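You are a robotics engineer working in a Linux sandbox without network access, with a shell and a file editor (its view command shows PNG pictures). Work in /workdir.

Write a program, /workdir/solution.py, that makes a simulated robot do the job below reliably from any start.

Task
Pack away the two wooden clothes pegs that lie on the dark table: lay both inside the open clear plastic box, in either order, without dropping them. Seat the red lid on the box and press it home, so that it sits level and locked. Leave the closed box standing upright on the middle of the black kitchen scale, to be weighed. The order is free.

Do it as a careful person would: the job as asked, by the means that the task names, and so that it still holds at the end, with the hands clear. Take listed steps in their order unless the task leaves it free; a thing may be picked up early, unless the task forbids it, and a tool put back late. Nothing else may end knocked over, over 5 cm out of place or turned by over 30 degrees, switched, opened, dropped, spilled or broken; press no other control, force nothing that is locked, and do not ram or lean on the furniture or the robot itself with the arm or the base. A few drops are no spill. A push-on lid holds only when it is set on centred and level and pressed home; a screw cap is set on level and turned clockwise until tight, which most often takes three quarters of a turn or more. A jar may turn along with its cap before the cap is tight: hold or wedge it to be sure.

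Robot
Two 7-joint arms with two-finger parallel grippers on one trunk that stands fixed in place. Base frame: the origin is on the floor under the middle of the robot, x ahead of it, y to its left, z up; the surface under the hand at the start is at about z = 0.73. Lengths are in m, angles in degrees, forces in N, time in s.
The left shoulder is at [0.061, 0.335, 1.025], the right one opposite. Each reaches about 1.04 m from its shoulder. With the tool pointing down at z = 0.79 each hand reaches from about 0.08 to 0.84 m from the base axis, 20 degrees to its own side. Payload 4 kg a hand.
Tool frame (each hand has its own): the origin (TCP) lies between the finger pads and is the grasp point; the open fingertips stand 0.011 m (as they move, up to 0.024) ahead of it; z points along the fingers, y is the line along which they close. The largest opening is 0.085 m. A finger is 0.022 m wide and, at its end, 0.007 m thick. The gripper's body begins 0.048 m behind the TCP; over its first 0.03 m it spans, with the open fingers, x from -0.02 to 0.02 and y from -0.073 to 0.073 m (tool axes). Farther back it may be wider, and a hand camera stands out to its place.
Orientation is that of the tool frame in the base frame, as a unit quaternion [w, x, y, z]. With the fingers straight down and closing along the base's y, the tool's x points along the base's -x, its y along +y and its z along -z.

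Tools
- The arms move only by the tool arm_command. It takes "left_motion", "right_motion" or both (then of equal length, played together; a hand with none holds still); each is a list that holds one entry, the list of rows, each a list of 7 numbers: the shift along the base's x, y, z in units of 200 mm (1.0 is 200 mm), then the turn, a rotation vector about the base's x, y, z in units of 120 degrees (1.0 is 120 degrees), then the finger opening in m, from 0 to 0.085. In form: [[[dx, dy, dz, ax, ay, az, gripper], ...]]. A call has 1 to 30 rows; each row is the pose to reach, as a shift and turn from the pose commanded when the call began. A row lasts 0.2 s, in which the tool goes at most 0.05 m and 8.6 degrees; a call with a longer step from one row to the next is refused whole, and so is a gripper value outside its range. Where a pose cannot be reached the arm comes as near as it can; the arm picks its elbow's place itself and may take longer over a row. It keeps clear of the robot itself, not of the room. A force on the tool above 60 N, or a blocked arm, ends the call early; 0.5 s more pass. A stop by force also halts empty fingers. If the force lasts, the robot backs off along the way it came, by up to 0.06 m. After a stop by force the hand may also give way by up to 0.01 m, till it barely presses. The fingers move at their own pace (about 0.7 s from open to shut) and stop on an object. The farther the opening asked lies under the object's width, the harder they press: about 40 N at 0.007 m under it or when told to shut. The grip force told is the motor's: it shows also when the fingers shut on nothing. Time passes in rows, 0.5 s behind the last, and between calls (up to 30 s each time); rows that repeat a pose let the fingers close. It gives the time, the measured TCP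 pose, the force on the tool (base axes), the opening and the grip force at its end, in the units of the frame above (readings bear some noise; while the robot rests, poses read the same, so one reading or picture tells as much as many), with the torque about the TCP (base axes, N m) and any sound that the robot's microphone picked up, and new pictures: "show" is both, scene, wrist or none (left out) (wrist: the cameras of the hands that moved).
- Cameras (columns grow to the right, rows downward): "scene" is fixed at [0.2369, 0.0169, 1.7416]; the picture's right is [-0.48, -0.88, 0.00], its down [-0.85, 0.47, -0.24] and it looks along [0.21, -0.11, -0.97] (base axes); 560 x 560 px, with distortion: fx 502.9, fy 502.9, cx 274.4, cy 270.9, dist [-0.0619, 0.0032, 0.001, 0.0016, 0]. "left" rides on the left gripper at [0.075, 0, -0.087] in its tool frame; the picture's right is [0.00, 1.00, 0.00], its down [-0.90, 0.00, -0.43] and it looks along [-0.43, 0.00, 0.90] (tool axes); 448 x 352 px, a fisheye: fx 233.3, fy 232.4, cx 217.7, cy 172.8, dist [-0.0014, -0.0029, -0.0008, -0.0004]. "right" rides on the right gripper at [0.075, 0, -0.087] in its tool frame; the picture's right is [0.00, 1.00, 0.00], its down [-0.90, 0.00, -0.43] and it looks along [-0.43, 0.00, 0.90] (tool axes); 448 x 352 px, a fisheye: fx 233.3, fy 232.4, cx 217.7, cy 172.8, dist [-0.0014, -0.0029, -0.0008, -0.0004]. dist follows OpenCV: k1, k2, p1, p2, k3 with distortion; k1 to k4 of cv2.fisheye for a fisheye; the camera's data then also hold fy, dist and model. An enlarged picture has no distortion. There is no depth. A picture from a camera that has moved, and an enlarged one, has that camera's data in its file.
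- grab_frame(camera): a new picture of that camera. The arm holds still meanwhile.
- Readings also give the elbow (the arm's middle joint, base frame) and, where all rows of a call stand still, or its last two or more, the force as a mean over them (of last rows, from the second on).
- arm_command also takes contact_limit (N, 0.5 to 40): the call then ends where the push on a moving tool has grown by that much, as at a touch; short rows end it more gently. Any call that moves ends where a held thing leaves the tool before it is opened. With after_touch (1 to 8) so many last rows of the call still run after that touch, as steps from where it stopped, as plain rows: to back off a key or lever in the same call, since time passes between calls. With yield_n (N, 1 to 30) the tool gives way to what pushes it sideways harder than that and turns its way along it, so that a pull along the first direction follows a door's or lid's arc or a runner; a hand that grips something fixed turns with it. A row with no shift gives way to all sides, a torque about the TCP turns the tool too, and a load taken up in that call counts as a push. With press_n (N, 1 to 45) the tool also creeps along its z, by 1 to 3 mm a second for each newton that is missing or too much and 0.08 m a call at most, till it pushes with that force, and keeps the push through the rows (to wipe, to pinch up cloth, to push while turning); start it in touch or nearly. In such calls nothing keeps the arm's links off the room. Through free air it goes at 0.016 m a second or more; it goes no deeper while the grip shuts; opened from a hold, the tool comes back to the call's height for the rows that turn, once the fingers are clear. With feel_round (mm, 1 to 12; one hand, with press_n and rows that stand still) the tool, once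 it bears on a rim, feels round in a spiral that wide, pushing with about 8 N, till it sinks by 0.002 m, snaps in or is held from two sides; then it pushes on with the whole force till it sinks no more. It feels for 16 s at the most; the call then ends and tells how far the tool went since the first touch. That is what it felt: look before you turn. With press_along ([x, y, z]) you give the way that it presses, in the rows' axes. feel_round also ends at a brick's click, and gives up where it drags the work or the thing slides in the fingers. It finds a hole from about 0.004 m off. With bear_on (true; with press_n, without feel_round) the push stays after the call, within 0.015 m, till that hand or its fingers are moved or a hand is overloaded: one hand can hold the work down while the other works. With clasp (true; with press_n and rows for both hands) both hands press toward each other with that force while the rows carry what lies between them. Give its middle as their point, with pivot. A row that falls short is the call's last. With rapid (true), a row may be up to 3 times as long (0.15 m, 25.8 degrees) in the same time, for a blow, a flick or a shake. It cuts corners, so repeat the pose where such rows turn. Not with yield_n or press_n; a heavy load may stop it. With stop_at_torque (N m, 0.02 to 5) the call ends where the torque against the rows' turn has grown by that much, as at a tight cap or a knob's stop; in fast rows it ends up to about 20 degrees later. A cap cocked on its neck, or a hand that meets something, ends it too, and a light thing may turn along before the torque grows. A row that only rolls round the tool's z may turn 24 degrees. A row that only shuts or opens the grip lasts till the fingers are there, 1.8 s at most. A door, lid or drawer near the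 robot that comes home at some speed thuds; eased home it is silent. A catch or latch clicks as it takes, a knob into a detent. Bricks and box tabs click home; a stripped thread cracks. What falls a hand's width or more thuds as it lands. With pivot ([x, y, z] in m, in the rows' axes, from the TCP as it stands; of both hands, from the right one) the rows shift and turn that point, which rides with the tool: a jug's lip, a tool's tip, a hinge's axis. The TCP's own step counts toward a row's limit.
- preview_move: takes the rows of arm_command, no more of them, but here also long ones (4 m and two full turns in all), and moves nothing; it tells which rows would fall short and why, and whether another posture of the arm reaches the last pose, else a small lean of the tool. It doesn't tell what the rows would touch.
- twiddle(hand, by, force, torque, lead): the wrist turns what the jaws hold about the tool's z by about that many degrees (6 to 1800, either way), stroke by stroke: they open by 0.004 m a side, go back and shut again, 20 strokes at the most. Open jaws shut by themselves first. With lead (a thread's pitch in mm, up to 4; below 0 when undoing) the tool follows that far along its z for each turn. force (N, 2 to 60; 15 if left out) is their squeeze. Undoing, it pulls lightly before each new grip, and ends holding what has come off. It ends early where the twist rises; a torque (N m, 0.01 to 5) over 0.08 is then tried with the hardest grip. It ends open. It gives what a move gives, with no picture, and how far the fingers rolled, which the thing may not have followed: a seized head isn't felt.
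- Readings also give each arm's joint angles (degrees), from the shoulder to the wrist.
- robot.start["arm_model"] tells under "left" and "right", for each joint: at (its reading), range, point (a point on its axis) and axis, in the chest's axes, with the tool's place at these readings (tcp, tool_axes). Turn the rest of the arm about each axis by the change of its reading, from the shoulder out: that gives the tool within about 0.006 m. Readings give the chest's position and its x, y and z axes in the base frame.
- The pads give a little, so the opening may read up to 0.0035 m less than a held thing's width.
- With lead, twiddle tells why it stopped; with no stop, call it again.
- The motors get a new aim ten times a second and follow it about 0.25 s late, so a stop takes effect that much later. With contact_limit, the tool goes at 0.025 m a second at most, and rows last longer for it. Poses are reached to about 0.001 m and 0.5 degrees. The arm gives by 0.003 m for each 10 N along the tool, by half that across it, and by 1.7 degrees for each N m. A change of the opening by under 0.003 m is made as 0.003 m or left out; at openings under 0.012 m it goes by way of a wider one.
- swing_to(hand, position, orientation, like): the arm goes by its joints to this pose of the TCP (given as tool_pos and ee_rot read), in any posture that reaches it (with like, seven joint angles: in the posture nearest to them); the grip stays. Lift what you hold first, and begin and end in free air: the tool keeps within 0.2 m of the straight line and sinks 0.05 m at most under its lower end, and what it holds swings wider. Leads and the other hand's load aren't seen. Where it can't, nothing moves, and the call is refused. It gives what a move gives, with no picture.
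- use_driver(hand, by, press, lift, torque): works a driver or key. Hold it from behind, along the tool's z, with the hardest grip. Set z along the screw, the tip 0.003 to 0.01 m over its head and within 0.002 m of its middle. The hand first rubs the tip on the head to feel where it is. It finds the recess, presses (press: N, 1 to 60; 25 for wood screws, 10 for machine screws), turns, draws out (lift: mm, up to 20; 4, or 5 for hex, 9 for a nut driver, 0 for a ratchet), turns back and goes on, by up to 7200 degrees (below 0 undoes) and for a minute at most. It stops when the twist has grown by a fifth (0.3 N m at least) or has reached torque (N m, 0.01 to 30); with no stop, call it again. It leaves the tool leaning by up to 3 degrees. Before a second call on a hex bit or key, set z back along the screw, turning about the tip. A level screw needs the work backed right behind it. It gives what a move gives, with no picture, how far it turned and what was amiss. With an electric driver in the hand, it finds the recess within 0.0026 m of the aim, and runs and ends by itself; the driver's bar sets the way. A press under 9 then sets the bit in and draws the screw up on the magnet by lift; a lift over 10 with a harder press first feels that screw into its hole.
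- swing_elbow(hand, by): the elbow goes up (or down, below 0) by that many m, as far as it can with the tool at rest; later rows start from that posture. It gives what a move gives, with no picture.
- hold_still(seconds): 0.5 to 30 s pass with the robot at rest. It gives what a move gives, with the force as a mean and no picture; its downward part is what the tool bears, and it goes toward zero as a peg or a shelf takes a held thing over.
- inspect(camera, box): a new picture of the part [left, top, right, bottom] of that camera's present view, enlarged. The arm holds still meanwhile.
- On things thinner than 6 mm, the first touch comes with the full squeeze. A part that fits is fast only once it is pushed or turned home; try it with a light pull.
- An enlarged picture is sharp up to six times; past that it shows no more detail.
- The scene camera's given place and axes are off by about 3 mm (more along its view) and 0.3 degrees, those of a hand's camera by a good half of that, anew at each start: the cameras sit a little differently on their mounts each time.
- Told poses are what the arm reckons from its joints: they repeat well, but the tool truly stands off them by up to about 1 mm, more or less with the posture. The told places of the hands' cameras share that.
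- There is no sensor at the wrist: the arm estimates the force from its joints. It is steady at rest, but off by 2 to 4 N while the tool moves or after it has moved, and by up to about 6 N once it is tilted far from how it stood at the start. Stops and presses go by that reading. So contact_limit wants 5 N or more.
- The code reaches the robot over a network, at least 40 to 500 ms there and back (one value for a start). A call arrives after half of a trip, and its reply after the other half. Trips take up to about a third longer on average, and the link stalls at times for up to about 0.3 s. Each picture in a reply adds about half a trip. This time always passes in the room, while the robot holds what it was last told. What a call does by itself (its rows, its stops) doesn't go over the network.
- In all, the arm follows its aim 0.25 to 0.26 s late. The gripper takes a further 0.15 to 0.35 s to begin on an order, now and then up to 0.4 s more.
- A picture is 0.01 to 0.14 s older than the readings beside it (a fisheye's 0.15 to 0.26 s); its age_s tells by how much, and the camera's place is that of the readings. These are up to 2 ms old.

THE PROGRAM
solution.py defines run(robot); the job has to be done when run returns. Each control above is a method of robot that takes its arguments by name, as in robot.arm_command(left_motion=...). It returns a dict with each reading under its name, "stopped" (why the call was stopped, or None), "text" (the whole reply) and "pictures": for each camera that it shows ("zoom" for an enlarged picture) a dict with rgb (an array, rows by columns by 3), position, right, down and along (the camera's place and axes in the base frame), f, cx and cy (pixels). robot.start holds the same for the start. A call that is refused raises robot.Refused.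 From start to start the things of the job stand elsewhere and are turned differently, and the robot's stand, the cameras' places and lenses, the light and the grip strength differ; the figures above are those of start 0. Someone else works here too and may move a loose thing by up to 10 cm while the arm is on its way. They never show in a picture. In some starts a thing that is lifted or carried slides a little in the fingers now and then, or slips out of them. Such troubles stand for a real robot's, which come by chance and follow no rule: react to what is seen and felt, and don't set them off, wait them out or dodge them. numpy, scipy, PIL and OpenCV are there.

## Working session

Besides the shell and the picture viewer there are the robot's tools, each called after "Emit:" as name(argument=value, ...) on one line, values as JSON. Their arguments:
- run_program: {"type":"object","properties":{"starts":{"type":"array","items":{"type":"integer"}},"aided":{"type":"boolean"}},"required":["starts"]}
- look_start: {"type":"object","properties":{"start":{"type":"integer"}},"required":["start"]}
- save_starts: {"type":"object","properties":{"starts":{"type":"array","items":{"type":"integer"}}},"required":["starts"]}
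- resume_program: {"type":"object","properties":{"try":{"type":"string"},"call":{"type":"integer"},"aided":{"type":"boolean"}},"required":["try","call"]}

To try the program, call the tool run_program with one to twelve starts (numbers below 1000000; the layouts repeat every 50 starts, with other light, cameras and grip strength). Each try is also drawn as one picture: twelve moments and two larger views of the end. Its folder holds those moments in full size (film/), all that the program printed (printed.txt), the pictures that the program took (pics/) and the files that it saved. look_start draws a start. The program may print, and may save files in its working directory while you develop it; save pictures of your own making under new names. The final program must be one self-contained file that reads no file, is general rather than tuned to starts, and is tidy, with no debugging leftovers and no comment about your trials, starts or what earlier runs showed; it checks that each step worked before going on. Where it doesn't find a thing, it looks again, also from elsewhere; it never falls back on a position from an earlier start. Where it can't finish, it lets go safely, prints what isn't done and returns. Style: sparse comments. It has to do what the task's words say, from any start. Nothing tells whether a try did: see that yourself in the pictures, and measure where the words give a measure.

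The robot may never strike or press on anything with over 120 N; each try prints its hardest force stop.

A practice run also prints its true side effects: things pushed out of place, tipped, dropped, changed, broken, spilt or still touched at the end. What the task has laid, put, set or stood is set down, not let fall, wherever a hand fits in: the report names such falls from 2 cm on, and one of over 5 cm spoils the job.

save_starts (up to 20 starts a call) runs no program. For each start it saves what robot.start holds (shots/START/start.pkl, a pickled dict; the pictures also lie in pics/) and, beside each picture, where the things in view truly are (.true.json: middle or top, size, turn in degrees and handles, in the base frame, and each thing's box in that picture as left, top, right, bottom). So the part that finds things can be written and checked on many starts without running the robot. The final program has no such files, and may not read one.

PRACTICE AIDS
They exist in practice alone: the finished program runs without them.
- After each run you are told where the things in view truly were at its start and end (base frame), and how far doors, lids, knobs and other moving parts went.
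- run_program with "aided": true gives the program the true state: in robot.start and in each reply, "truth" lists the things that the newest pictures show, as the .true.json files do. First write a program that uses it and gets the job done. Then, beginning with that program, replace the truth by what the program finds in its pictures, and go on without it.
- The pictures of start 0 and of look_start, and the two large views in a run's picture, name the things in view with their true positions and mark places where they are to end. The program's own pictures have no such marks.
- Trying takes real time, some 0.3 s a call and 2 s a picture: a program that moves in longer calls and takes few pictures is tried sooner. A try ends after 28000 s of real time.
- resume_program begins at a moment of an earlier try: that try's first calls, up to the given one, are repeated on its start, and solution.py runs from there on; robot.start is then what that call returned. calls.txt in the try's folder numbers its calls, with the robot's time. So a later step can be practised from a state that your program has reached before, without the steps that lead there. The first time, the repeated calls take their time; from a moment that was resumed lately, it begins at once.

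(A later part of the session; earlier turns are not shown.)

View /workdir/dev/ends.png

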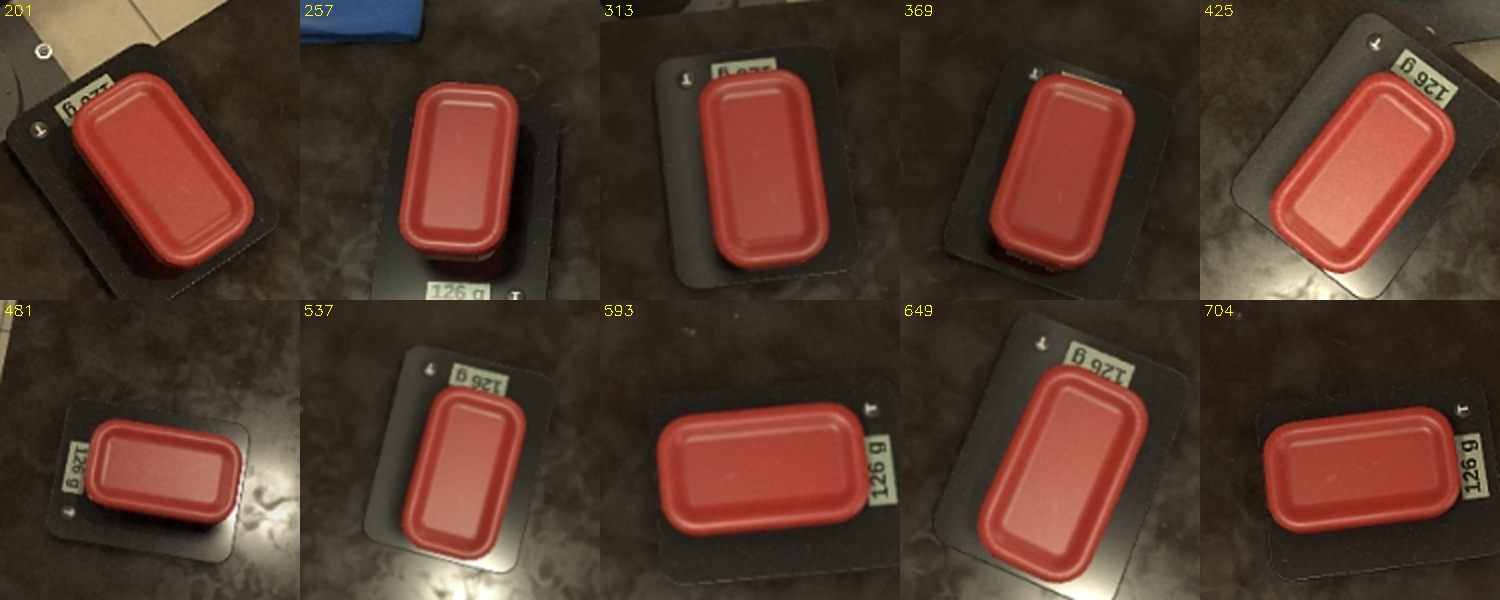

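View /workdir/dev/m.png

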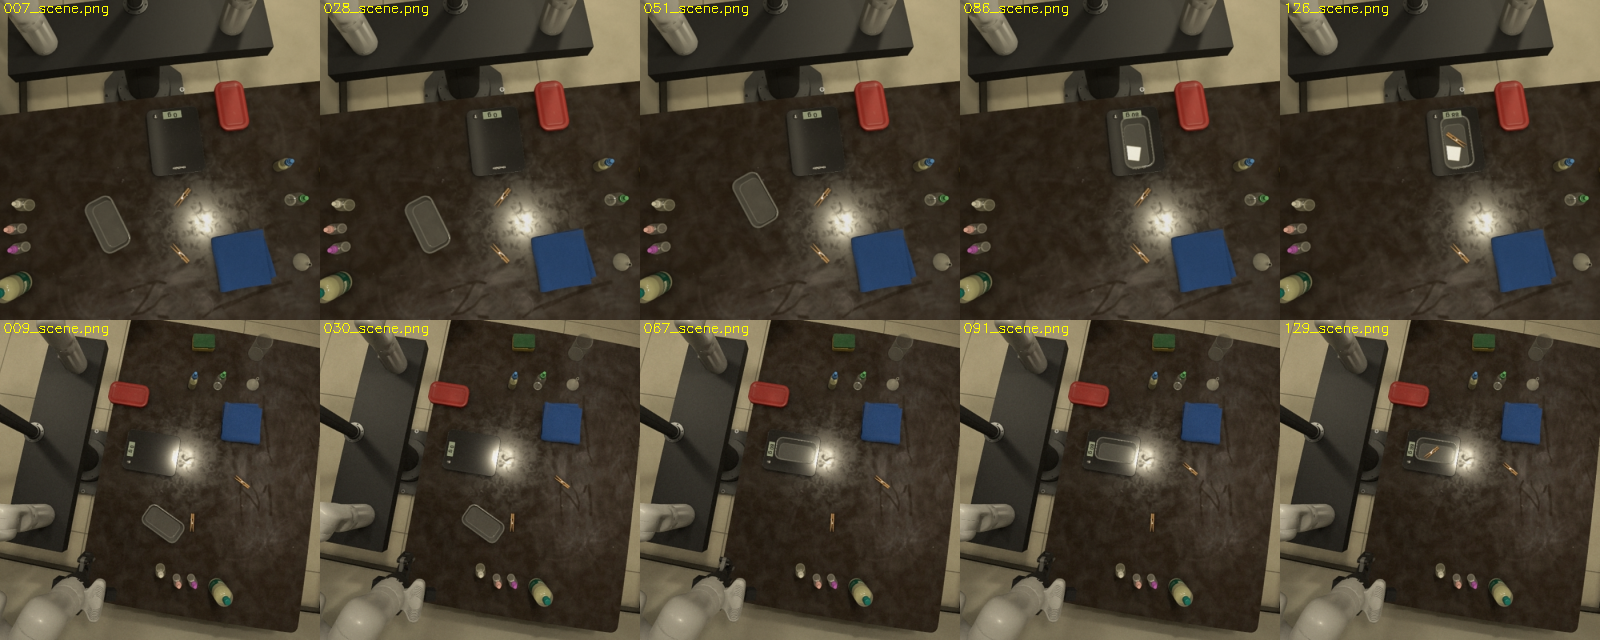

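Emit:
run_program(starts=[10036,23444,35730,48133,51245,67809,72622,84506,93008,412317,650128,871240])

```text
start 10036: the program ran to its end; ended at 305 s after 171 calls; force stops 0; side effects: none; picture: runs/041_start10036/film.png
truly, at the start (base frame, m): clothes peg middle [0.73, 0.045, 0.735], turned 45.0 degrees; kit box middle [0.366, -0.29, 0.76], turned -49.0 degrees; clothes peg middle [0.566, -0.124, 0.735], turned 53.0 degrees; kitchen scale pan top [0.403, -0.02, 0.748], turned -90.0 degrees; blue spray button middle [0.505, 0.3, 0.837], slid to -0.0 (shut 0.0, open 0.005); blue spray head middle [0.505, 0.3, 0.805], turned 0.0 degrees; green spray button middle [0.615, 0.32, 0.839], slid to -0.0 (shut 0.0, open 0.005); sponge middle [0.64, 0.47, 0.746]; green spray head middle [0.615, 0.32, 0.807], turned -120.0 degrees; blue-topped spray bottle middle [0.505, 0.3, 0.776], turned 0.0 degrees; white spray button middle [0.612, -0.505, 0.839], slid to -0.0 (shut 0.0, open 0.005); green-topped spray bottle middle [0.615, 0.32, 0.777], turned -120.0 degrees; white spray head middle [0.612, -0.505, 0.807], turned 70.0 degrees; white-topped spray bottle middle [0.612, -0.505, 0.777], turned 70.0 degrees; pink spray button middle [0.682, -0.532, 0.837], slid to -0.0 (shut 0.0, open 0.005); pink spray head middle [0.682, -0.532, 0.805], turned -140.0 degrees
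truly, at the end (base frame, m): clothes peg middle [0.422, -0.019, 0.757], turned -134.0 degrees; kit box middle [0.403, -0.017, 0.778], turned 177.0 degrees; clothes peg middle [0.385, -0.015, 0.757], turned 45.0 degrees; kitchen scale pan top [0.403, -0.02, 0.748], turned -90.0 degrees; blue spray button middle [0.505, 0.3, 0.837], slid to -0.0 (shut 0.0, open 0.005); white spray button middle [0.612, -0.505, 0.839], slid to -0.0 (shut 0.0, open 0.005); blue spray head middle [0.505, 0.3, 0.805], turned 0.0 degrees; white spray head middle [0.612, -0.505, 0.807], turned 70.0 degrees; blue-topped spray bottle middle [0.505, 0.3, 0.776], turned 0.0 degrees; green spray button middle [0.615, 0.32, 0.839], slid to -0.0 (shut 0.0, open 0.005); white-topped spray bottle middle [0.612, -0.505, 0.777], turned 70.0 degrees; green spray head middle [0.615, 0.32, 0.807], turned -120.0 degrees; dip tube of the white head middle [0.612, -0.501, 0.756], turned to -0.1 degrees (shut -32.0, open 32.0); pink spray button middle [0.682, -0.532, 0.837], slid to -0.0 (shut 0.0, open 0.005); pink spray head middle [0.682, -0.532, 0.805], turned -140.0 degrees; sponge middle [0.64, 0.47, 0.746]
truly, parts that move: blue spray button slides from 0 (shut) to 5 (open) mm: -0 at the start, -0 to -0 on the way, -0 at the end; green spray button slides from 0 (shut) to 5 (open) mm: -0 at the start, -0 to -0 on the way, -0 at the end; white spray button slides from 0 (shut) to 5 (open) mm: -0 at the start, -0 to -0 on the way, -0 at the end; pink spray button slides from 0 (shut) to 5 (open) mm: -0 at the start, -0 to -0 on the way, -0 at the end; kitchen scale tare button slides from 0 (shut) to 2 (open) mm: -0 at the start, -0 to -0 on the way, -0 at the end; dip tube of the white head turns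 from -32 (shut) to 32 (open) degrees: -0.1 at the start, -0.1 to -0.1 on the way, -0.1 at the end; dip tube of the blue head turns from -32 (shut) to 32 (open) degrees: -0.1 at the start, -0.1 to -0.1 on the way, -0.1 at the end; dip tube of the green head turns from -32 (shut) to 32 (open) degrees: -0.1 at the start, -0.1 to -0.1 on the way, -0.1 at the end
Done.

start 23444: the program ran to its end; ended at 427 s after 207 calls; force stops 0; side effects: none; picture: runs/041_start23444/film.png
truly, at the start (base frame, m): clothes peg middle [0.577, -0.019, 0.735], turned -17.0 degrees; kit box middle [0.409, -0.149, 0.76], turned 0.0 degrees; clothes peg middle [0.377, -0.246, 0.735], turned -172.0 degrees; kitchen scale pan top [0.426, 0.03, 0.748], turned -90.0 degrees; white spray button middle [0.612, -0.455, 0.839], slid to -0.0 (shut 0.0, open 0.005); white spray head middle [0.612, -0.455, 0.807], turned 70.0 degrees; white-topped spray bottle middle [0.612, -0.455, 0.777], turned 70.0 degrees; pink spray button middle [0.682, -0.482, 0.837], slid to -0.0 (shut 0.0, open 0.005); kitchen scale middle [0.408, 0.03, 0.739], turned -90.0 degrees; pink spray head middle [0.682, -0.482, 0.805], turned -140.0 degrees; blue spray button middle [0.528, 0.35, 0.837], slid to -0.0 (shut 0.0, open 0.005); blue spray head middle [0.528, 0.35, 0.805], turned 0.0 degrees; kitchen scale tare button middle [0.322, -0.025, 0.749], slid to -0.0 (shut 0.0, open 0.002); lid middle [0.36, 0.23, 0.738], turned 180.0 degrees; purple spray button middle [0.739, -0.473, 0.837], slid to -0.0 (shut 0.0, open 0.005); pink-topped spray bottle middle [0.682, -0.482, 0.776], turned -140.0 degrees
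truly, at the end (base frame, m): clothes peg middle [0.445, 0.028, 0.757], turned 46.0 degrees; kit box middle [0.425, 0.029, 0.778], turned -2.0 degrees; clothes peg middle [0.409, 0.032, 0.757], turned -134.0 degrees; kitchen scale pan top [0.426, 0.03, 0.748], turned -90.0 degrees; blue spray button middle [0.528, 0.35, 0.837], slid to -0.0 (shut 0.0, open 0.005); blue spray head middle [0.528, 0.35, 0.805], turned 0.0 degrees; white spray button middle [0.612, -0.455, 0.839], slid to -0.0 (shut 0.0, open 0.005); white spray head middle [0.612, -0.455, 0.807], turned 70.0 degrees; blue-topped spray bottle middle [0.528, 0.35, 0.776], turned 0.0 degrees; white-topped spray bottle middle [0.612, -0.455, 0.777], turned 70.0 degrees; dip tube of the white head middle [0.612, -0.451, 0.756], turned to -0.1 degrees (shut -32.0, open 32.0); pink spray head middle [0.682, -0.482, 0.805], turned -140.0 degrees; pink-topped spray bottle middle [0.682, -0.482, 0.776], turned -140.0 degrees; dip tube of the pink head middle [0.685, -0.48, 0.756], turned to -0.1 degrees (shut -32.0, open 32.0)
truly, parts that move: white spray button slides from 0 (shut) to 5 (open) mm: -0 at the start, -0 to -0 on the way, -0 at the end; pink spray button slides from 0 (shut) to 5 (open) mm: -0 at the start, -0 to -0 on the way, -0 at the end; blue spray button slides from 0 (shut) to 5 (open) mm: -0 at the start, -0 to -0 on the way, -0 at the end; kitchen scale tare button slides from 0 (shut) to 2 (open) mm: -0 at the start, -0 to -0 on the way, -0 at the end; purple spray button slides from 0 (shut) to 5 (open) mm: -0 at the start, -0 to -0 on the way, -0 at the end; green spray button slides from 0 (shut) to 5 (open) mm: -0 at the start, -0 to -0 on the way, -0 at the end; dip tube of the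 white head turns from -32 (shut) to 32 (open) degrees: -0.1 at the start, -0.1 to -0.1 on the way, -0.1 at the end; dip tube of the green head turns from -32 (shut) to 32 (open) degrees: -0.1 at the start, -0.1 to -0.1 on the way, -0.1 at the end
Setback: a thing has moved from under the hand
Setback: a thing is not where it was
Done.

start 35730: the program ran to its end; ended at 351 s after 168 calls; force stops 0; side effects: none; picture: runs/041_start35730/film.png
truly, at the start (base frame, m): clothes peg middle [0.71, -0.185, 0.735], turned -22.0 degrees; kit box middle [0.454, -0.378, 0.76], turned 67.0 degrees; clothes peg middle [0.777, -0.363, 0.735], turned -24.0 degrees; kitchen scale pan top [0.562, -0.02, 0.748], turned -90.0 degrees; white spray button middle [0.612, -0.505, 0.839], slid to -0.0 (shut 0.0, open 0.005); white spray head middle [0.612, -0.505, 0.807], turned 70.0 degrees; pink spray button middle [0.682, -0.532, 0.837], slid to -0.0 (shut 0.0, open 0.005); white-topped spray bottle middle [0.612, -0.505, 0.777], turned 70.0 degrees; pink spray head middle [0.682, -0.532, 0.805], turned -140.0 degrees; kitchen scale tare button middle [0.458, -0.075, 0.749], slid to -0.0 (shut 0.0, open 0.002); purple spray button middle [0.739, -0.523, 0.837], slid to -0.0 (shut 0.0, open 0.005); pink-topped spray bottle middle [0.682, -0.532, 0.776], turned -140.0 degrees; lid middle [0.36, 0.18, 0.738], turned 180.0 degrees; kitchen scale middle [0.544, -0.02, 0.739], turned -90.0 degrees; purple spray head middle [0.739, -0.523, 0.805], turned -30.0 degrees; purple-topped spray bottle middle [0.739, -0.523, 0.776], turned -30.0 degrees
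truly, at the end (base frame, m): clothes peg middle [0.542, -0.014, 0.757], turned 48.0 degrees; kit box middle [0.562, -0.017, 0.778], turned -3.0 degrees; clothes peg middle [0.578, -0.018, 0.757], turned 45.0 degrees; kitchen scale pan top [0.562, -0.02, 0.748], turned -90.0 degrees; white spray button middle [0.612, -0.505, 0.839], slid to -0.0 (shut 0.0, open 0.005); white spray head middle [0.612, -0.505, 0.807], turned 70.0 degrees; white-topped spray bottle middle [0.612, -0.505, 0.777], turned 70.0 degrees; dip tube of the white head middle [0.612, -0.501, 0.756], turned to -0.1 degrees (shut -32.0, open 32.0); pink spray button middle [0.682, -0.532, 0.837], slid to -0.0 (shut 0.0, open 0.005); pink spray head middle [0.682, -0.532, 0.805], turned -140.0 degrees; sponge middle [0.64, 0.47, 0.746]; blue spray head middle [0.664, 0.3, 0.805], turned 0.0 degrees; pink-topped spray bottle middle [0.682, -0.532, 0.776], turned -140.0 degrees
truly, parts that move: white spray button slides from 0 (shut) to 5 (open) mm: -0 at the start, -0 to -0 on the way, -0 at the end; pink spray button slides from 0 (shut) to 5 (open) mm: -0 at the start, -0 to -0 on the way, -0 at the end; kitchen scale tare button slides from 0 (shut) to 2 (open) mm: -0 at the start, -0 to -0 on the way, -0 at the end; purple spray button slides from 0 (shut) to 5 (open) mm: -0 at the start, -0 to -0 on the way, -0 at the end; flip lid of the solution bottle turns from 0 (shut) to 150 (open) degrees: -0 at the start, -0 to -0 on the way, -0 at the end; green spray button slides from 0 (shut) to 5 (open) mm: -0 at the start, -0 to -0 on the way, -0 at the end; dip tube of the white head turns from -32 (shut) to 32 (open) degrees: -0.1 at the start, -0.1 to -0.1 on the way, -0.1 at the end; dip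 tube of the green head turns from -32 (shut) to 32 (open) degrees: -0.1 at the start, -0.1 to -0.1 on the way, -0.1 at the end
Done.

start 48133: the program ran to its end; ended at 318 s after 169 calls; force stops 0; side effects: none; picture: runs/041_start48133/film.png
truly, at the start (base frame, m): clothes peg middle [0.745, -0.01, 0.735], turned -29.0 degrees; kit box middle [0.498, -0.174, 0.76], turned 133.0 degrees; clothes peg middle [0.677, -0.137, 0.735], turned 162.0 degrees; kitchen scale pan top [0.547, 0.03, 0.748], turned -90.0 degrees; blue spray button middle [0.649, 0.35, 0.837], slid to -0.0 (shut 0.0, open 0.005); white spray button middle [0.613, -0.455, 0.839], slid to -0.0 (shut 0.0, open 0.005); blue spray head middle [0.649, 0.35, 0.805], turned 0.0 degrees; white spray head middle [0.613, -0.455, 0.807], turned 70.0 degrees; kitchen scale middle [0.529, 0.03, 0.739], turned -90.0 degrees; lid middle [0.36, 0.23, 0.738], turned -180.0 degrees; white-topped spray bottle middle [0.613, -0.455, 0.777], turned 70.0 degrees; blue-topped spray bottle middle [0.649, 0.35, 0.776], turned 0.0 degrees; dip tube of the white head middle [0.612, -0.451, 0.756], turned to -0.1 degrees (shut -32.0, open 32.0); kitchen scale tare button middle [0.443, -0.025, 0.749], slid to -0.0 (shut 0.0, open 0.002); pink spray button middle [0.682, -0.481, 0.837], slid to -0.0 (shut 0.0, open 0.005); pink spray head middle [0.682, -0.481, 0.805], turned -140.0 degrees
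truly, at the end (base frame, m): clothes peg middle [0.565, 0.03, 0.757], turned 48.0 degrees; kit box middle [0.548, 0.031, 0.778], turned -180.0 degrees; clothes peg middle [0.532, 0.034, 0.757], turned -132.0 degrees; kitchen scale pan top [0.547, 0.03, 0.748], turned -90.0 degrees; white spray button middle [0.613, -0.455, 0.839], slid to -0.0 (shut 0.0, open 0.005); white spray head middle [0.613, -0.455, 0.807], turned 70.0 degrees; white-topped spray bottle middle [0.613, -0.455, 0.777], turned 70.0 degrees; dip tube of the white head middle [0.612, -0.451, 0.756], turned to -0.1 degrees (shut -32.0, open 32.0); blue spray button middle [0.649, 0.35, 0.837], slid to -0.0 (shut 0.0, open 0.005); pink spray head middle [0.682, -0.481, 0.805], turned -140.0 degrees; blue spray head middle [0.649, 0.35, 0.805], turned 0.0 degrees; pink-topped spray bottle middle [0.682, -0.481, 0.776], turned -140.0 degrees; blue-topped spray bottle middle [0.649, 0.35, 0.776], turned 0.0 degrees; dip tube of the pink head middle [0.685, -0.48, 0.756], turned to -0.1 degrees (shut -32.0, open 32.0)
truly, parts that move: blue spray button slides from 0 (shut) to 5 (open) mm: -0 at the start, -0 to -0 on the way, -0 at the end; white spray button slides from 0 (shut) to 5 (open) mm: -0 at the start, -0 to -0 on the way, -0 at the end; dip tube of the white head turns from -32 (shut) to 32 (open) degrees: -0.1 at the start, -0.1 to -0.1 on the way, -0.1 at the end; kitchen scale tare button slides from 0 (shut) to 2 (open) mm: -0 at the start, -0 to -0 on the way, -0 at the end; pink spray button slides from 0 (shut) to 5 (open) mm: -0 at the start, -0 to -0 on the way, -0 at the end; purple spray button slides from 0 (shut) to 5 (open) mm: -0 at the start, -0 to -0 on the way, -0 at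 the end; dip tube of the pink head turns from -32 (shut) to 32 (open) degrees: -0.1 at the start, -0.1 to -0.1 on the way, -0.1 at the end; green spray button slides from 0 (shut) to 5 (open) mm: -0 at the start, -0 to -0 on the way, -0 at the end
Done.

start 51245: the program ran to its end; ended at 353 s after 169 calls; force stops 0; side effects: none; picture: runs/041_start51245/film.png
truly, at the start (base frame, m): clothes peg middle [0.703, 0.092, 0.735], turned 146.0 degrees; kit box middle [0.504, -0.166, 0.76], turned -112.0 degrees; clothes peg middle [0.795, -0.233, 0.735], turned 136.0 degrees; kitchen scale pan top [0.399, 0.08, 0.748], turned -90.0 degrees; white spray button middle [0.562, -0.405, 0.839], slid to -0.0 (shut 0.0, open 0.005); white spray head middle [0.562, -0.405, 0.807], turned 70.0 degrees; pink spray button middle [0.632, -0.432, 0.837], slid to -0.0 (shut 0.0, open 0.005); pink spray head middle [0.632, -0.432, 0.805], turned -140.0 degrees; white-topped spray bottle middle [0.562, -0.405, 0.777], turned 70.0 degrees; blue spray button middle [0.501, 0.4, 0.837], slid to -0.0 (shut 0.0, open 0.005); purple spray button middle [0.689, -0.423, 0.837], slid to -0.0 (shut 0.0, open 0.005); kitchen scale middle [0.381, 0.08, 0.739], turned -90.0 degrees; blue spray head middle [0.501, 0.4, 0.805], turned 0.0 degrees; purple spray head middle [0.689, -0.423, 0.805], turned -30.0 degrees; pink-topped spray bottle middle [0.632, -0.432, 0.776], turned -140.0 degrees; lid middle [0.31, 0.28, 0.738], turned 180.0 degrees
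truly, at the end (base frame, m): clothes peg middle [0.42, 0.082, 0.757], turned -133.0 degrees; kit box middle [0.4, 0.081, 0.778], turned 179.0 degrees; clothes peg middle [0.381, 0.082, 0.757], turned -129.0 degrees; kitchen scale pan top [0.399, 0.08, 0.748], turned -90.0 degrees; blue spray button middle [0.501, 0.4, 0.837], slid to -0.0 (shut 0.0, open 0.005); blue spray head middle [0.501, 0.4, 0.805], turned 0.0 degrees; white spray button middle [0.562, -0.405, 0.839], slid to -0.0 (shut 0.0, open 0.005); white spray head middle [0.562, -0.405, 0.807], turned 70.0 degrees; blue-topped spray bottle middle [0.501, 0.4, 0.776], turned 0.0 degrees; green spray button middle [0.611, 0.42, 0.839], slid to -0.0 (shut 0.0, open 0.005); pink spray button middle [0.632, -0.432, 0.837], slid to -0.0 (shut 0.0, open 0.005); white-topped spray bottle middle [0.562, -0.405, 0.777], turned 70.0 degrees; green spray head middle [0.611, 0.42, 0.807], turned -120.0 degrees; pink spray head middle [0.632, -0.432, 0.805], turned -140.0 degrees; sponge middle [0.59, 0.57, 0.746]; green-topped spray bottle middle [0.611, 0.42, 0.777], turned -120.0 degrees
truly, parts that move: white spray button slides from 0 (shut) to 5 (open) mm: -0 at the start, -0 to -0 on the way, -0 at the end; pink spray button slides from 0 (shut) to 5 (open) mm: -0 at the start, -0 to -0 on the way, -0 at the end; blue spray button slides from 0 (shut) to 5 (open) mm: -0 at the start, -0 to -0 on the way, -0 at the end; purple spray button slides from 0 (shut) to 5 (open) mm: -0 at the start, -0 to -0 on the way, -0 at the end; green spray button slides from 0 (shut) to 5 (open) mm: -0 at the start, -0 to -0 on the way, -0 at the end; kitchen scale tare button slides from 0 (shut) to 2 (open) mm: -0 at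 the start, -0 to -0 on the way, -0 at the end; dip tube of the white head turns from -32 (shut) to 32 (open) degrees: -0.1 at the start, -0.1 to -0.1 on the way, -0.1 at the end; dip tube of the green head turns from -32 (shut) to 32 (open) degrees: -0.1 at the start, -0.1 to -0.1 on the way, -0.1 at the end
Done.

start 67809: the program ran to its end; ended at 468 s after 210 calls; force stops 0; side effects: none; picture: runs/041_start67809/film.png
truly, at the start (base frame, m): clothes peg middle [0.811, -0.082, 0.735], turned 63.0 degrees; kit box middle [0.496, -0.239, 0.76], turned 77.0 degrees; clothes peg middle [0.647, -0.091, 0.735], turned -155.0 degrees; kitchen scale pan top [0.457, -0.02, 0.748], turned -90.0 degrees; blue spray button middle [0.559, 0.3, 0.837], slid to -0.0 (shut 0.0, open 0.005); blue spray head middle [0.559, 0.3, 0.805], turned 0.0 degrees; green spray button middle [0.669, 0.32, 0.839], slid to -0.0 (shut 0.0, open 0.005); blue-topped spray bottle middle [0.559, 0.3, 0.776], turned 0.0 degrees; green spray head middle [0.669, 0.32, 0.807], turned -120.0 degrees; lid middle [0.36, 0.18, 0.738], turned 180.0 degrees; kitchen scale middle [0.439, -0.02, 0.739], turned -90.0 degrees; green-topped spray bottle middle [0.669, 0.32, 0.777], turned -120.0 degrees; white spray button middle [0.612, -0.505, 0.839], slid to -0.0 (shut 0.0, open 0.005); white spray head middle [0.612, -0.505, 0.807], turned 70.0 degrees; kitchen scale tare button middle [0.353, -0.075, 0.749], slid to -0.0 (shut 0.0, open 0.002); white-topped spray bottle middle [0.612, -0.505, 0.777], turned 70.0 degrees
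truly, at the end (base frame, m): clothes peg middle [0.477, -0.018, 0.757], turned 48.0 degrees; kit box middle [0.458, -0.019, 0.778], turned 0.0 degrees; clothes peg middle [0.44, -0.016, 0.757], turned -133.0 degrees; kitchen scale pan top [0.457, -0.02, 0.748], turned -90.0 degrees; white spray button middle [0.612, -0.505, 0.839], slid to -0.0 (shut 0.0, open 0.005); white spray head middle [0.612, -0.505, 0.807], turned 70.0 degrees; blue spray button middle [0.559, 0.3, 0.837], slid to -0.0 (shut 0.0, open 0.005); blue spray head middle [0.559, 0.3, 0.805], turned 0.0 degrees; white-topped spray bottle middle [0.612, -0.505, 0.777], turned 70.0 degrees; dip tube of the white head middle [0.612, -0.501, 0.756], turned to -0.1 degrees (shut -32.0, open 32.0); blue-topped spray bottle middle [0.559, 0.3, 0.776], turned 0.0 degrees; pink spray head middle [0.682, -0.532, 0.805], turned -140.0 degrees; sponge middle [0.64, 0.47, 0.746]; green spray button middle [0.669, 0.32, 0.839], slid to -0.0 (shut 0.0, open 0.005); green spray head middle [0.669, 0.32, 0.807], turned -120.0 degrees; pink-topped spray bottle middle [0.682, -0.532, 0.776], turned -140.0 degrees
truly, parts that move: blue spray button slides from 0 (shut) to 5 (open) mm: -0 at the start, -0 to -0 on the way, -0 at the end; green spray button slides from 0 (shut) to 5 (open) mm: -0 at the start, -0 to -0 on the way, -0 at the end; white spray button slides from 0 (shut) to 5 (open) mm: -0 at the start, -0 to -0 on the way, -0 at the end; kitchen scale tare button slides from 0 (shut) to 2 (open) mm: -0 at the start, -0 to -0 on the way, -0 at the end; pink spray button slides from 0 (shut) to 5 (open) mm: -0 at the start, -0 to -0 on the way, -0 at the end; dip tube of the white head turns from -32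 (shut) to 32 (open) degrees: -0.1 at the start, -0.1 to -0.1 on the way, -0.1 at the end; dip tube of the green head turns from -32 (shut) to 32 (open) degrees: -0.1 at the start, -0.1 to -0.1 on the way, -0.1 at the end; purple spray button slides from 0 (shut) to 5 (open) mm: -0 at the start, -0 to -0 on the way, -0 at the end
Done.

start 72622: the program ran to its end; ended at 376 s after 194 calls; force stops 0; side effects: none; picture: runs/041_start72622/film.png
truly, at the start (base frame, m): clothes peg middle [0.771, -0.228, 0.735], turned 113.0 degrees; kit box middle [0.411, -0.3, 0.76], turned 149.0 degrees; clothes peg middle [0.807, -0.097, 0.735], turned -5.0 degrees; kitchen scale pan top [0.461, 0.03, 0.748], turned -90.0 degrees; white spray button middle [0.613, -0.455, 0.839], slid to -0.0 (shut 0.0, open 0.005); white spray head middle [0.613, -0.455, 0.807], turned 70.0 degrees; kitchen scale tare button middle [0.357, -0.025, 0.749], slid to -0.0 (shut 0.0, open 0.002); kitchen scale middle [0.443, 0.03, 0.739], turned -90.0 degrees; pink spray button middle [0.682, -0.481, 0.837], slid to -0.0 (shut 0.0, open 0.005); pink spray head middle [0.682, -0.481, 0.805], turned -140.0 degrees; white-topped spray bottle middle [0.613, -0.455, 0.777], turned 70.0 degrees; purple spray button middle [0.739, -0.473, 0.837], slid to -0.0 (shut 0.0, open 0.005); pink-topped spray bottle middle [0.682, -0.481, 0.776], turned -140.0 degrees; purple spray head middle [0.739, -0.473, 0.805], turned -30.0 degrees; lid middle [0.36, 0.23, 0.738], turned -180.0 degrees; purple-topped spray bottle middle [0.739, -0.473, 0.776], turned -30.0 degrees
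truly, at the end (base frame, m): clothes peg middle [0.441, 0.032, 0.757], turned -132.0 degrees; kit box middle [0.461, 0.03, 0.778], turned 178.0 degrees; clothes peg middle [0.48, 0.029, 0.757], turned 46.0 degrees; kitchen scale pan top [0.461, 0.03, 0.748], turned -90.0 degrees; white spray button middle [0.613, -0.455, 0.839], slid to -0.0 (shut 0.0, open 0.005); blue spray button middle [0.563, 0.35, 0.837], slid to -0.0 (shut 0.0, open 0.005); white spray head middle [0.613, -0.455, 0.807], turned 70.0 degrees; blue spray head middle [0.563, 0.35, 0.805], turned 0.0 degrees; white-topped spray bottle middle [0.613, -0.455, 0.777], turned 70.0 degrees; blue-topped spray bottle middle [0.563, 0.35, 0.776], turned 0.0 degrees; dip tube of the white head middle [0.612, -0.451, 0.756], turned to -0.1 degrees (shut -32.0, open 32.0); pink spray button middle [0.682, -0.481, 0.837], slid to -0.0 (shut 0.0, open 0.005); pink spray head middle [0.682, -0.481, 0.805], turned -140.0 degrees; pink-topped spray bottle middle [0.682, -0.481, 0.776], turned -140.0 degrees; purple spray button middle [0.739, -0.473, 0.837], slid to -0.0 (shut 0.0, open 0.005); dip tube of the pink head middle [0.685, -0.48, 0.756], turned to -0.1 degrees (shut -32.0, open 32.0)
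truly, parts that move: white spray button slides from 0 (shut) to 5 (open) mm: -0 at the start, -0 to -0 on the way, -0 at the end; kitchen scale tare button slides from 0 (shut) to 2 (open) mm: -0 at the start, -0 to -0 on the way, -0 at the end; pink spray button slides from 0 (shut) to 5 (open) mm: -0 at the start, -0 to -0 on the way, -0 at the end; purple spray button slides from 0 (shut) to 5 (open) mm: -0 at the start, -0 to -0 on the way, -0 at the end; blue spray button slides from 0 (shut) to 5 (open) mm: -0 at the start, -0 to -0 on the way, -0 at the end; dip tube of the white head turns from -32 (shut) to 32 (open) degrees: -0.1 at the start, -0.1 to -0.1 on the way, -0.1 at the end; dip tube of the green head turns from -32 (shut) to 32 (open) degrees: -0.1 at the start, -0.1 to -0.1 on the way, -0.1 at the end; dip tube of the pink head turns from -32 (shut) to 32 (open) degrees: -0.1 at the start, -0.1 to -0.1 on the way, -0.1 at the end
Done.

start 84506: the program ran to its end; ended at 311 s after 170 calls; force stops 0; side effects: none; picture: runs/041_start84506/film.png
truly, at the start (base frame, m): clothes peg middle [0.506, -0.044, 0.735], turned 176.0 degrees; kit box middle [0.646, -0.085, 0.76], turned -2.0 degrees; clothes peg middle [0.696, 0.007, 0.735], turned -149.0 degrees; kitchen scale pan top [0.428, 0.08, 0.748], turned -90.0 degrees; blue spray button middle [0.53, 0.4, 0.837], slid to -0.0 (shut 0.0, open 0.005); blue spray head middle [0.53, 0.4, 0.805], turned 0.0 degrees; white spray button middle [0.612, -0.405, 0.839], slid to -0.0 (shut 0.0, open 0.005); white spray head middle [0.612, -0.405, 0.807], turned 70.0 degrees; green spray button middle [0.64, 0.42, 0.839], slid to -0.0 (shut 0.0, open 0.005); blue-topped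 spray bottle middle [0.53, 0.4, 0.776], turned 0.0 degrees; green spray head middle [0.64, 0.42, 0.807], turned -120.0 degrees; lid middle [0.36, 0.28, 0.738], turned 180.0 degrees; white-topped spray bottle middle [0.612, -0.405, 0.777], turned 70.0 degrees; pink spray button middle [0.682, -0.432, 0.837], slid to -0.0 (shut 0.0, open 0.005); dip tube of the white head middle [0.612, -0.401, 0.756], turned to -0.1 degrees (shut -32.0, open 32.0); pink spray head middle [0.682, -0.432, 0.805], turned -140.0 degrees
truly, at the end (base frame, m): clothes peg middle [0.41, 0.082, 0.757], turned -131.0 degrees; kit box middle [0.427, 0.08, 0.778], turned 1.0 degrees; clothes peg middle [0.445, 0.079, 0.757], turned -132.0 degrees; kitchen scale pan top [0.428, 0.08, 0.748], turned -90.0 degrees; blue spray button middle [0.53, 0.4, 0.837], slid to -0.0 (shut 0.0, open 0.005); blue spray head middle [0.53, 0.4, 0.805], turned 0.0 degrees; white spray button middle [0.612, -0.405, 0.839], slid to -0.0 (shut 0.0, open 0.005); white spray head middle [0.612, -0.405, 0.807], turned 70.0 degrees; blue-topped spray bottle middle [0.53, 0.4, 0.776], turned 0.0 degrees; green spray button middle [0.64, 0.42, 0.839], slid to -0.0 (shut 0.0, open 0.005); green spray head middle [0.64, 0.42, 0.807], turned -120.0 degrees; white-topped spray bottle middle [0.612, -0.405, 0.777], turned 70.0 degrees; dip tube of the white head middle [0.612, -0.401, 0.756], turned to -0.1 degrees (shut -32.0, open 32.0); pink spray button middle [0.682, -0.432, 0.837], slid to -0.0 (shut 0.0, open 0.005); pink spray head middle [0.682, -0.432, 0.805], turned -140.0 degrees; green-topped spray bottle middle [0.64, 0.42, 0.777], turned -120.0 degrees
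truly, parts that move: blue spray button slides from 0 (shut) to 5 (open) mm: -0 at the start, -0 to -0 on the way, -0 at the end; white spray button slides from 0 (shut) to 5 (open) mm: -0 at the start, -0 to -0 on the way, -0 at the end; green spray button slides from 0 (shut) to 5 (open) mm: -0 at the start, -0 to -0 on the way, -0 at the end; pink spray button slides from 0 (shut) to 5 (open) mm: -0 at the start, -0 to -0 on the way, -0 at the end; dip tube of the white head turns from -32 (shut) to 32 (open) degrees: -0.1 at the start, -0.1 to -0.1 on the way, -0.1 at the end; purple spray button slides from 0 (shut) to 5 (open) mm: -0 at the start, -0 to -0 on the way, -0 at the end; kitchen scale tare button slides from 0 (shut) to 2 (open) mm: -0 at the start, -0 to -0 on the way, -0 at the end; dip tube of the green head turns from -32 (shut) to 32 (open) degrees: -0.1 at the start, -0.1 to -0.1 on the way, -0.1 at the end
Done.

start 93008: the program ran to its end; ended at 355 s after 171 calls; force stops 0; side effects: none; picture: runs/041_start93008/film.png
truly, at the start (base frame, m): clothes peg middle [0.645, -0.195, 0.735], turned 93.0 degrees; kit box middle [0.525, -0.181, 0.76], turned 48.0 degrees; clothes peg middle [0.766, -0.183, 0.735], turned -29.0 degrees; kitchen scale pan top [0.552, 0.03, 0.748], turned -90.0 degrees; white spray button middle [0.612, -0.455, 0.839], slid to -0.0 (shut 0.0, open 0.005); white spray head middle [0.612, -0.455, 0.807], turned 70.0 degrees; pink spray button middle [0.682, -0.482, 0.837], slid to -0.0 (shut 0.0, open 0.005); white-topped spray bottle middle [0.612, -0.455, 0.777], turned 70.0 degrees; dip tube of the white head middle [0.612, -0.451, 0.756], turned to -0.1 degrees (shut -32.0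, open 32.0); lid middle [0.36, 0.23, 0.738], turned 180.0 degrees; pink spray head middle [0.682, -0.482, 0.805], turned -140.0 degrees; kitchen scale tare button middle [0.448, -0.025, 0.749], slid to -0.0 (shut 0.0, open 0.002); kitchen scale middle [0.534, 0.03, 0.739], turned -90.0 degrees; blue spray button middle [0.654, 0.35, 0.837], slid to -0.0 (shut 0.0, open 0.005); purple spray button middle [0.739, -0.473, 0.837], slid to -0.0 (shut 0.0, open 0.005); blue spray head middle [0.654, 0.35, 0.805], turned 0.0 degrees
truly, at the end (base frame, m): clothes peg middle [0.569, 0.031, 0.757], turned 48.0 degrees; kit box middle [0.551, 0.032, 0.778], turned -1.0 degrees; clothes peg middle [0.529, 0.031, 0.757], turned 48.0 degrees; kitchen scale pan top [0.552, 0.03, 0.748], turned -90.0 degrees; white spray button middle [0.612, -0.455, 0.839], slid to -0.0 (shut 0.0, open 0.005); white spray head middle [0.612, -0.455, 0.807], turned 70.0 degrees; white-topped spray bottle middle [0.612, -0.455, 0.777], turned 70.0 degrees; dip tube of the white head middle [0.612, -0.451, 0.756], turned to -0.1 degrees (shut -32.0, open 32.0); pink spray button middle [0.682, -0.482, 0.837], slid to -0.0 (shut 0.0, open 0.005); blue spray button middle [0.654, 0.35, 0.837], slid to -0.0 (shut 0.0, open 0.005); pink spray head middle [0.682, -0.482, 0.805], turned -140.0 degrees; blue spray head middle [0.654, 0.35, 0.805], turned 0.0 degrees; pink-topped spray bottle middle [0.682, -0.482, 0.776], turned -140.0 degrees; blue-topped spray bottle middle [0.654, 0.35, 0.776], turned 0.0 degrees; purple spray button middle [0.739, -0.473, 0.837], slid to -0.0 (shut 0.0, open 0.005); dip tube of the pink head middle [0.685, -0.48, 0.756], turned to -0.1 degrees (shut -32.0, open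 32.0)
truly, parts that move: white spray button slides from 0 (shut) to 5 (open) mm: -0 at the start, -0 to -0 on the way, -0 at the end; pink spray button slides from 0 (shut) to 5 (open) mm: -0 at the start, -0 to -0 on the way, -0 at the end; dip tube of the white head turns from -32 (shut) to 32 (open) degrees: -0.1 at the start, -0.1 to -0.1 on the way, -0.1 at the end; kitchen scale tare button slides from 0 (shut) to 2 (open) mm: -0 at the start, -0 to -0 on the way, -0 at the end; blue spray button slides from 0 (shut) to 5 (open) mm: -0 at the start, -0 to -0 on the way, -0 at the end; purple spray button slides from 0 (shut) to 5 (open) mm: -0 at the start, -0 to -0 on the way, -0 at the end; green spray button slides from 0 (shut) to 5 (open) mm: -0 at the start, -0 to -0 on the way, -0 at the end; dip tube of the green head turns from -32 (shut) to 32 (open) degrees: -0.1 at the start, -0.1 to -0.1 on the way, -0.1 at the end
Done.

start 412317: the program ran to its end; ended at 458 s after 239 calls; force stops 0; side effects: none; picture: runs/041_start412317/film.png
truly, at the start (base frame, m): clothes peg middle [0.969, 0.105, 0.735], turned 39.0 degrees; kit box middle [0.477, -0.311, 0.76], turned 83.0 degrees; clothes peg middle [0.992, -0.239, 0.735], turned -19.0 degrees; kitchen scale pan top [0.595, 0.08, 0.748], turned -90.0 degrees; white spray button middle [0.613, -0.405, 0.839], slid to -0.0 (shut 0.0, open 0.005); white spray head middle [0.613, -0.405, 0.807], turned 70.0 degrees; pink spray button middle [0.682, -0.431, 0.837], slid to -0.0 (shut 0.0, open 0.005); pink spray head middle [0.682, -0.431, 0.805], turned -140.0 degrees; white-topped spray bottle middle [0.613, -0.405, 0.777], turned 70.0 degrees; dip tube of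 the white head middle [0.612, -0.401, 0.756], turned to -0.1 degrees (shut -32.0, open 32.0); purple spray button middle [0.739, -0.423, 0.837], slid to -0.0 (shut 0.0, open 0.005); purple spray head middle [0.739, -0.423, 0.805], turned -30.0 degrees; pink-topped spray bottle middle [0.682, -0.431, 0.776], turned -140.0 degrees; purple-topped spray bottle middle [0.739, -0.423, 0.776], turned -30.0 degrees; flip lid of the solution bottle middle [0.844, -0.438, 0.893], turned to -0.0 degrees (shut 0.0, open 150.0); teal cap middle [0.844, -0.439, 0.883], turned 160.0 degrees
truly, at the end (base frame, m): clothes peg middle [0.614, 0.081, 0.757], turned 47.0 degrees; kit box middle [0.595, 0.081, 0.778], turned -1.0 degrees; clothes peg middle [0.577, 0.082, 0.757], turned 47.0 degrees; kitchen scale pan top [0.595, 0.08, 0.748], turned -90.0 degrees; white spray button middle [0.613, -0.405, 0.839], slid to -0.0 (shut 0.0, open 0.005); white spray head middle [0.613, -0.405, 0.807], turned 70.0 degrees; white-topped spray bottle middle [0.613, -0.405, 0.777], turned 70.0 degrees; dip tube of the white head middle [0.612, -0.401, 0.756], turned to -0.1 degrees (shut -32.0, open 32.0); pink spray button middle [0.682, -0.431, 0.837], slid to -0.0 (shut 0.0, open 0.005); pink spray head middle [0.682, -0.431, 0.805], turned -140.0 degrees; sponge middle [0.64, 0.57, 0.746]; blue spray head middle [0.697, 0.4, 0.805], turned 0.0 degrees; pink-topped spray bottle middle [0.682, -0.431, 0.776], turned -140.0 degrees; purple spray button middle [0.739, -0.423, 0.837], slid to -0.0 (shut 0.0, open 0.005); dip tube of the pink head middle [0.685, -0.43, 0.756], turned to -0.1 degrees (shut -32.0, open 32.0)
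truly, parts that move: white spray button slides from 0 (shut) to 5 (open) mm: -0 at the start, -0 to -0 on the way, -0 at the end; pink spray button slides from 0 (shut) to 5 (open) mm: -0 at the start, -0 to -0 on the way, -0 at the end; dip tube of the white head turns from -32 (shut) to 32 (open) degrees: -0.1 at the start, -0.1 to -0.1 on the way, -0.1 at the end; purple spray button slides from 0 (shut) to 5 (open) mm: -0 at the start, -0 to -0 on the way, -0 at the end; flip lid of the solution bottle turns from 0 (shut) to 150 (open) degrees: -0 at the start, -0 to -0 on the way, -0 at the end; kitchen scale tare button slides from 0 (shut) to 2 (open) mm: -0 at the start, -0 to -0 on the way, -0 at the end; green spray button slides from 0 (shut) to 5 (open) mm: -0 at the start, -0 to -0 on the way, -0 at the end; dip tube of the pink head turns from -32 (shut) to 32 (open) degrees: -0.1 at the start, -0.1 to -0.1 on the way, -0.1 at the end
Setback: a thing is not where it was
Done.

start 650128: the program ran to its end; ended at 380 s after 216 calls; force stops 0; side effects: none; picture: runs/041_start650128/film.png
truly, at the start (base frame, m): clothes peg middle [0.526, -0.065, 0.735], turned -113.0 degrees; kit box middle [0.331, -0.205, 0.76], turned 59.0 degrees; clothes peg middle [0.831, -0.158, 0.735], turned 44.0 degrees; kitchen scale pan top [0.468, 0.071, 0.748], turned -90.0 degrees; white spray button middle [0.562, -0.455, 0.839], slid to -0.0 (shut 0.0, open 0.005); white spray head middle [0.562, -0.455, 0.807], turned 70.0 degrees; pink spray button middle [0.632, -0.482, 0.837], slid to -0.0 (shut 0.0, open 0.005); white-topped spray bottle middle [0.562, -0.455, 0.777], turned 70.0 degrees; pink spray head middle [0.632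, -0.482, 0.805], turned -140.0 degrees; kitchen scale middle [0.45, 0.071, 0.739], turned -90.0 degrees; kitchen scale tare button middle [0.364, 0.016, 0.749], slid to -0.0 (shut 0.0, open 0.002); purple spray button middle [0.689, -0.473, 0.837], slid to -0.0 (shut 0.0, open 0.005); purple spray head middle [0.689, -0.473, 0.805], turned -30.0 degrees; pink-topped spray bottle middle [0.632, -0.482, 0.776], turned -140.0 degrees; lid middle [0.31, 0.23, 0.738], turned 180.0 degrees; purple-topped spray bottle middle [0.689, -0.473, 0.776], turned -30.0 degrees
truly, at the end (base frame, m): clothes peg middle [0.452, 0.072, 0.757], turned -132.0 degrees; kit box middle [0.468, 0.071, 0.778], turned 180.0 degrees; clothes peg middle [0.486, 0.07, 0.757], turned 48.0 degrees; kitchen scale pan top [0.468, 0.071, 0.748], turned -90.0 degrees; white spray button middle [0.562, -0.455, 0.839], slid to -0.0 (shut 0.0, open 0.005); white spray head middle [0.562, -0.455, 0.807], turned 70.0 degrees; blue spray button middle [0.57, 0.391, 0.837], slid to -0.0 (shut 0.0, open 0.005); blue spray head middle [0.57, 0.391, 0.805], turned 0.0 degrees; white-topped spray bottle middle [0.562, -0.455, 0.777], turned 70.0 degrees; pink spray button middle [0.632, -0.482, 0.837], slid to -0.0 (shut 0.0, open 0.005); pink spray head middle [0.632, -0.482, 0.805], turned -140.0 degrees; blue-topped spray bottle middle [0.57, 0.391, 0.776], turned 0.0 degrees; sponge middle [0.59, 0.52, 0.746]; pink-topped spray bottle middle [0.632, -0.482, 0.776], turned -140.0 degrees; purple spray button middle [0.689, -0.473, 0.837], slid to -0.0 (shut 0.0, open 0.005); green spray button middle [0.68, 0.411, 0.839], slid to -0.0 (shut 0.0, open 0.005)
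truly, parts that move: white spray button slides from 0 (shut) to 5 (open) mm: -0 at the start, -0 to -0 on the way, -0 at the end; pink spray button slides from 0 (shut) to 5 (open) mm: -0 at the start, -0 to -0 on the way, -0 at the end; kitchen scale tare button slides from 0 (shut) to 2 (open) mm: -0 at the start, -0 to -0 on the way, -0 at the end; purple spray button slides from 0 (shut) to 5 (open) mm: -0 at the start, -0 to -0 on the way, -0 at the end; blue spray button slides from 0 (shut) to 5 (open) mm: -0 at the start, -0 to -0 on the way, -0 at the end; green spray button slides from 0 (shut) to 5 (open) mm: -0 at the start, -0 to -0 on the way, -0 at the end; dip tube of the white head turns from -32 (shut) to 32 (open) degrees: -0.1 at the start, -0.1 to -0.1 on the way, -0.1 at the end; dip tube of the green head turns from -32 (shut) to 32 (open) degrees: -0.1 at the start, -0.1 to -0.1 on the way, -0.1 at the end
Setback: the right hand fell short of its aim
Done.

start 871240: the program ran to its end; ended at 348 s after 170 calls; force stops 0; side effects: none; picture: runs/041_start871240/film.png
truly, at the start (base frame, m): clothes peg middle [0.579, -0.014, 0.735], turned 178.0 degrees; kit box middle [0.58, -0.294, 0.76], turned 20.0 degrees; clothes peg middle [0.718, -0.157, 0.735], turned -164.0 degrees; kitchen scale pan top [0.425, 0.03, 0.748], turned -90.0 degrees; kitchen scale middle [0.407, 0.03, 0.739], turned -90.0 degrees; blue spray button middle [0.527, 0.35, 0.837], slid to -0.0 (shut 0.0, open 0.005); lid middle [0.36, 0.23, 0.738], turned 180.0 degrees; kitchen scale tare button middle [0.321, -0.025, 0.749], slid to -0.0 (shut 0.0, open 0.002); blue spray head middle [0.527, 0.35, 0.805], turned 0.0 degrees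; white spray button middle [0.612, -0.455, 0.839], slid to -0.0 (shut 0.0, open 0.005); white spray head middle [0.612, -0.455, 0.807], turned 70.0 degrees; blue-topped spray bottle middle [0.527, 0.35, 0.776], turned 0.0 degrees; green spray button middle [0.637, 0.37, 0.839], slid to -0.0 (shut 0.0, open 0.005); pink spray button middle [0.682, -0.482, 0.837], slid to -0.0 (shut 0.0, open 0.005); green spray head middle [0.637, 0.37, 0.807], turned -120.0 degrees; white-topped spray bottle middle [0.612, -0.455, 0.777], turned 70.0 degrees
truly, at the end (base frame, m): clothes peg middle [0.446, 0.032, 0.757], turned -132.0 degrees; kit box middle [0.426, 0.031, 0.778], turned 0.0 degrees; clothes peg middle [0.409, 0.033, 0.757], turned -131.0 degrees; kitchen scale pan top [0.425, 0.03, 0.748], turned -90.0 degrees; blue spray button middle [0.527, 0.35, 0.837], slid to -0.0 (shut 0.0, open 0.005); blue spray head middle [0.527, 0.35, 0.805], turned 0.0 degrees; white spray button middle [0.612, -0.455, 0.839], slid to -0.0 (shut 0.0, open 0.005); white spray head middle [0.612, -0.455, 0.807], turned 70.0 degrees; blue-topped spray bottle middle [0.527, 0.35, 0.776], turned 0.0 degrees; green spray button middle [0.637, 0.37, 0.839], slid to -0.0 (shut 0.0, open 0.005); white-topped spray bottle middle [0.612, -0.455, 0.777], turned 70.0 degrees; green spray head middle [0.637, 0.37, 0.807], turned -120.0 degrees; dip tube of the white head middle [0.612, -0.451, 0.756], turned to -0.1 degrees (shut -32.0, open 32.0); pink spray button middle [0.682, -0.482, 0.837], slid to -0.0 (shut 0.0, open 0.005); pink spray head middle [0.682, -0.482, 0.805], turned -140.0 degrees; sponge middle [0.64, 0.52, 0.746]
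truly, parts that move: blue spray button slides from 0 (shut) to 5 (open) mm: -0 at the start, -0 to -0 on the way, -0 at the end; kitchen scale tare button slides from 0 (shut) to 2 (open) mm: -0 at the start, -0 to -0 on the way, -0 at the end; white spray button slides from 0 (shut) to 5 (open) mm: -0 at the start, -0 to -0 on the way, -0 at the end; green spray button slides from 0 (shut) to 5 (open) mm: -0 at the start, -0 to -0 on the way, -0 at the end; pink spray button slides from 0 (shut) to 5 (open) mm: -0 at the start, -0 to -0 on the way, -0 at the end; dip tube of the white head turns from -32 (shut) to 32 (open) degrees: -0.1 at the start, -0.1 to -0.1 on the way, -0.1 at the end; dip tube of the green head turns from -32 (shut) to 32 (open) degrees: -0.1 at the start, -0.1 to -0.1 on the way, -0.1 at the end; dip tube of the blue head turns from -32 (shut) to 32 (open) degrees: -0.1 at the start, -0.1 to -0.1 on the way, -0.1 at the end
Done.
```

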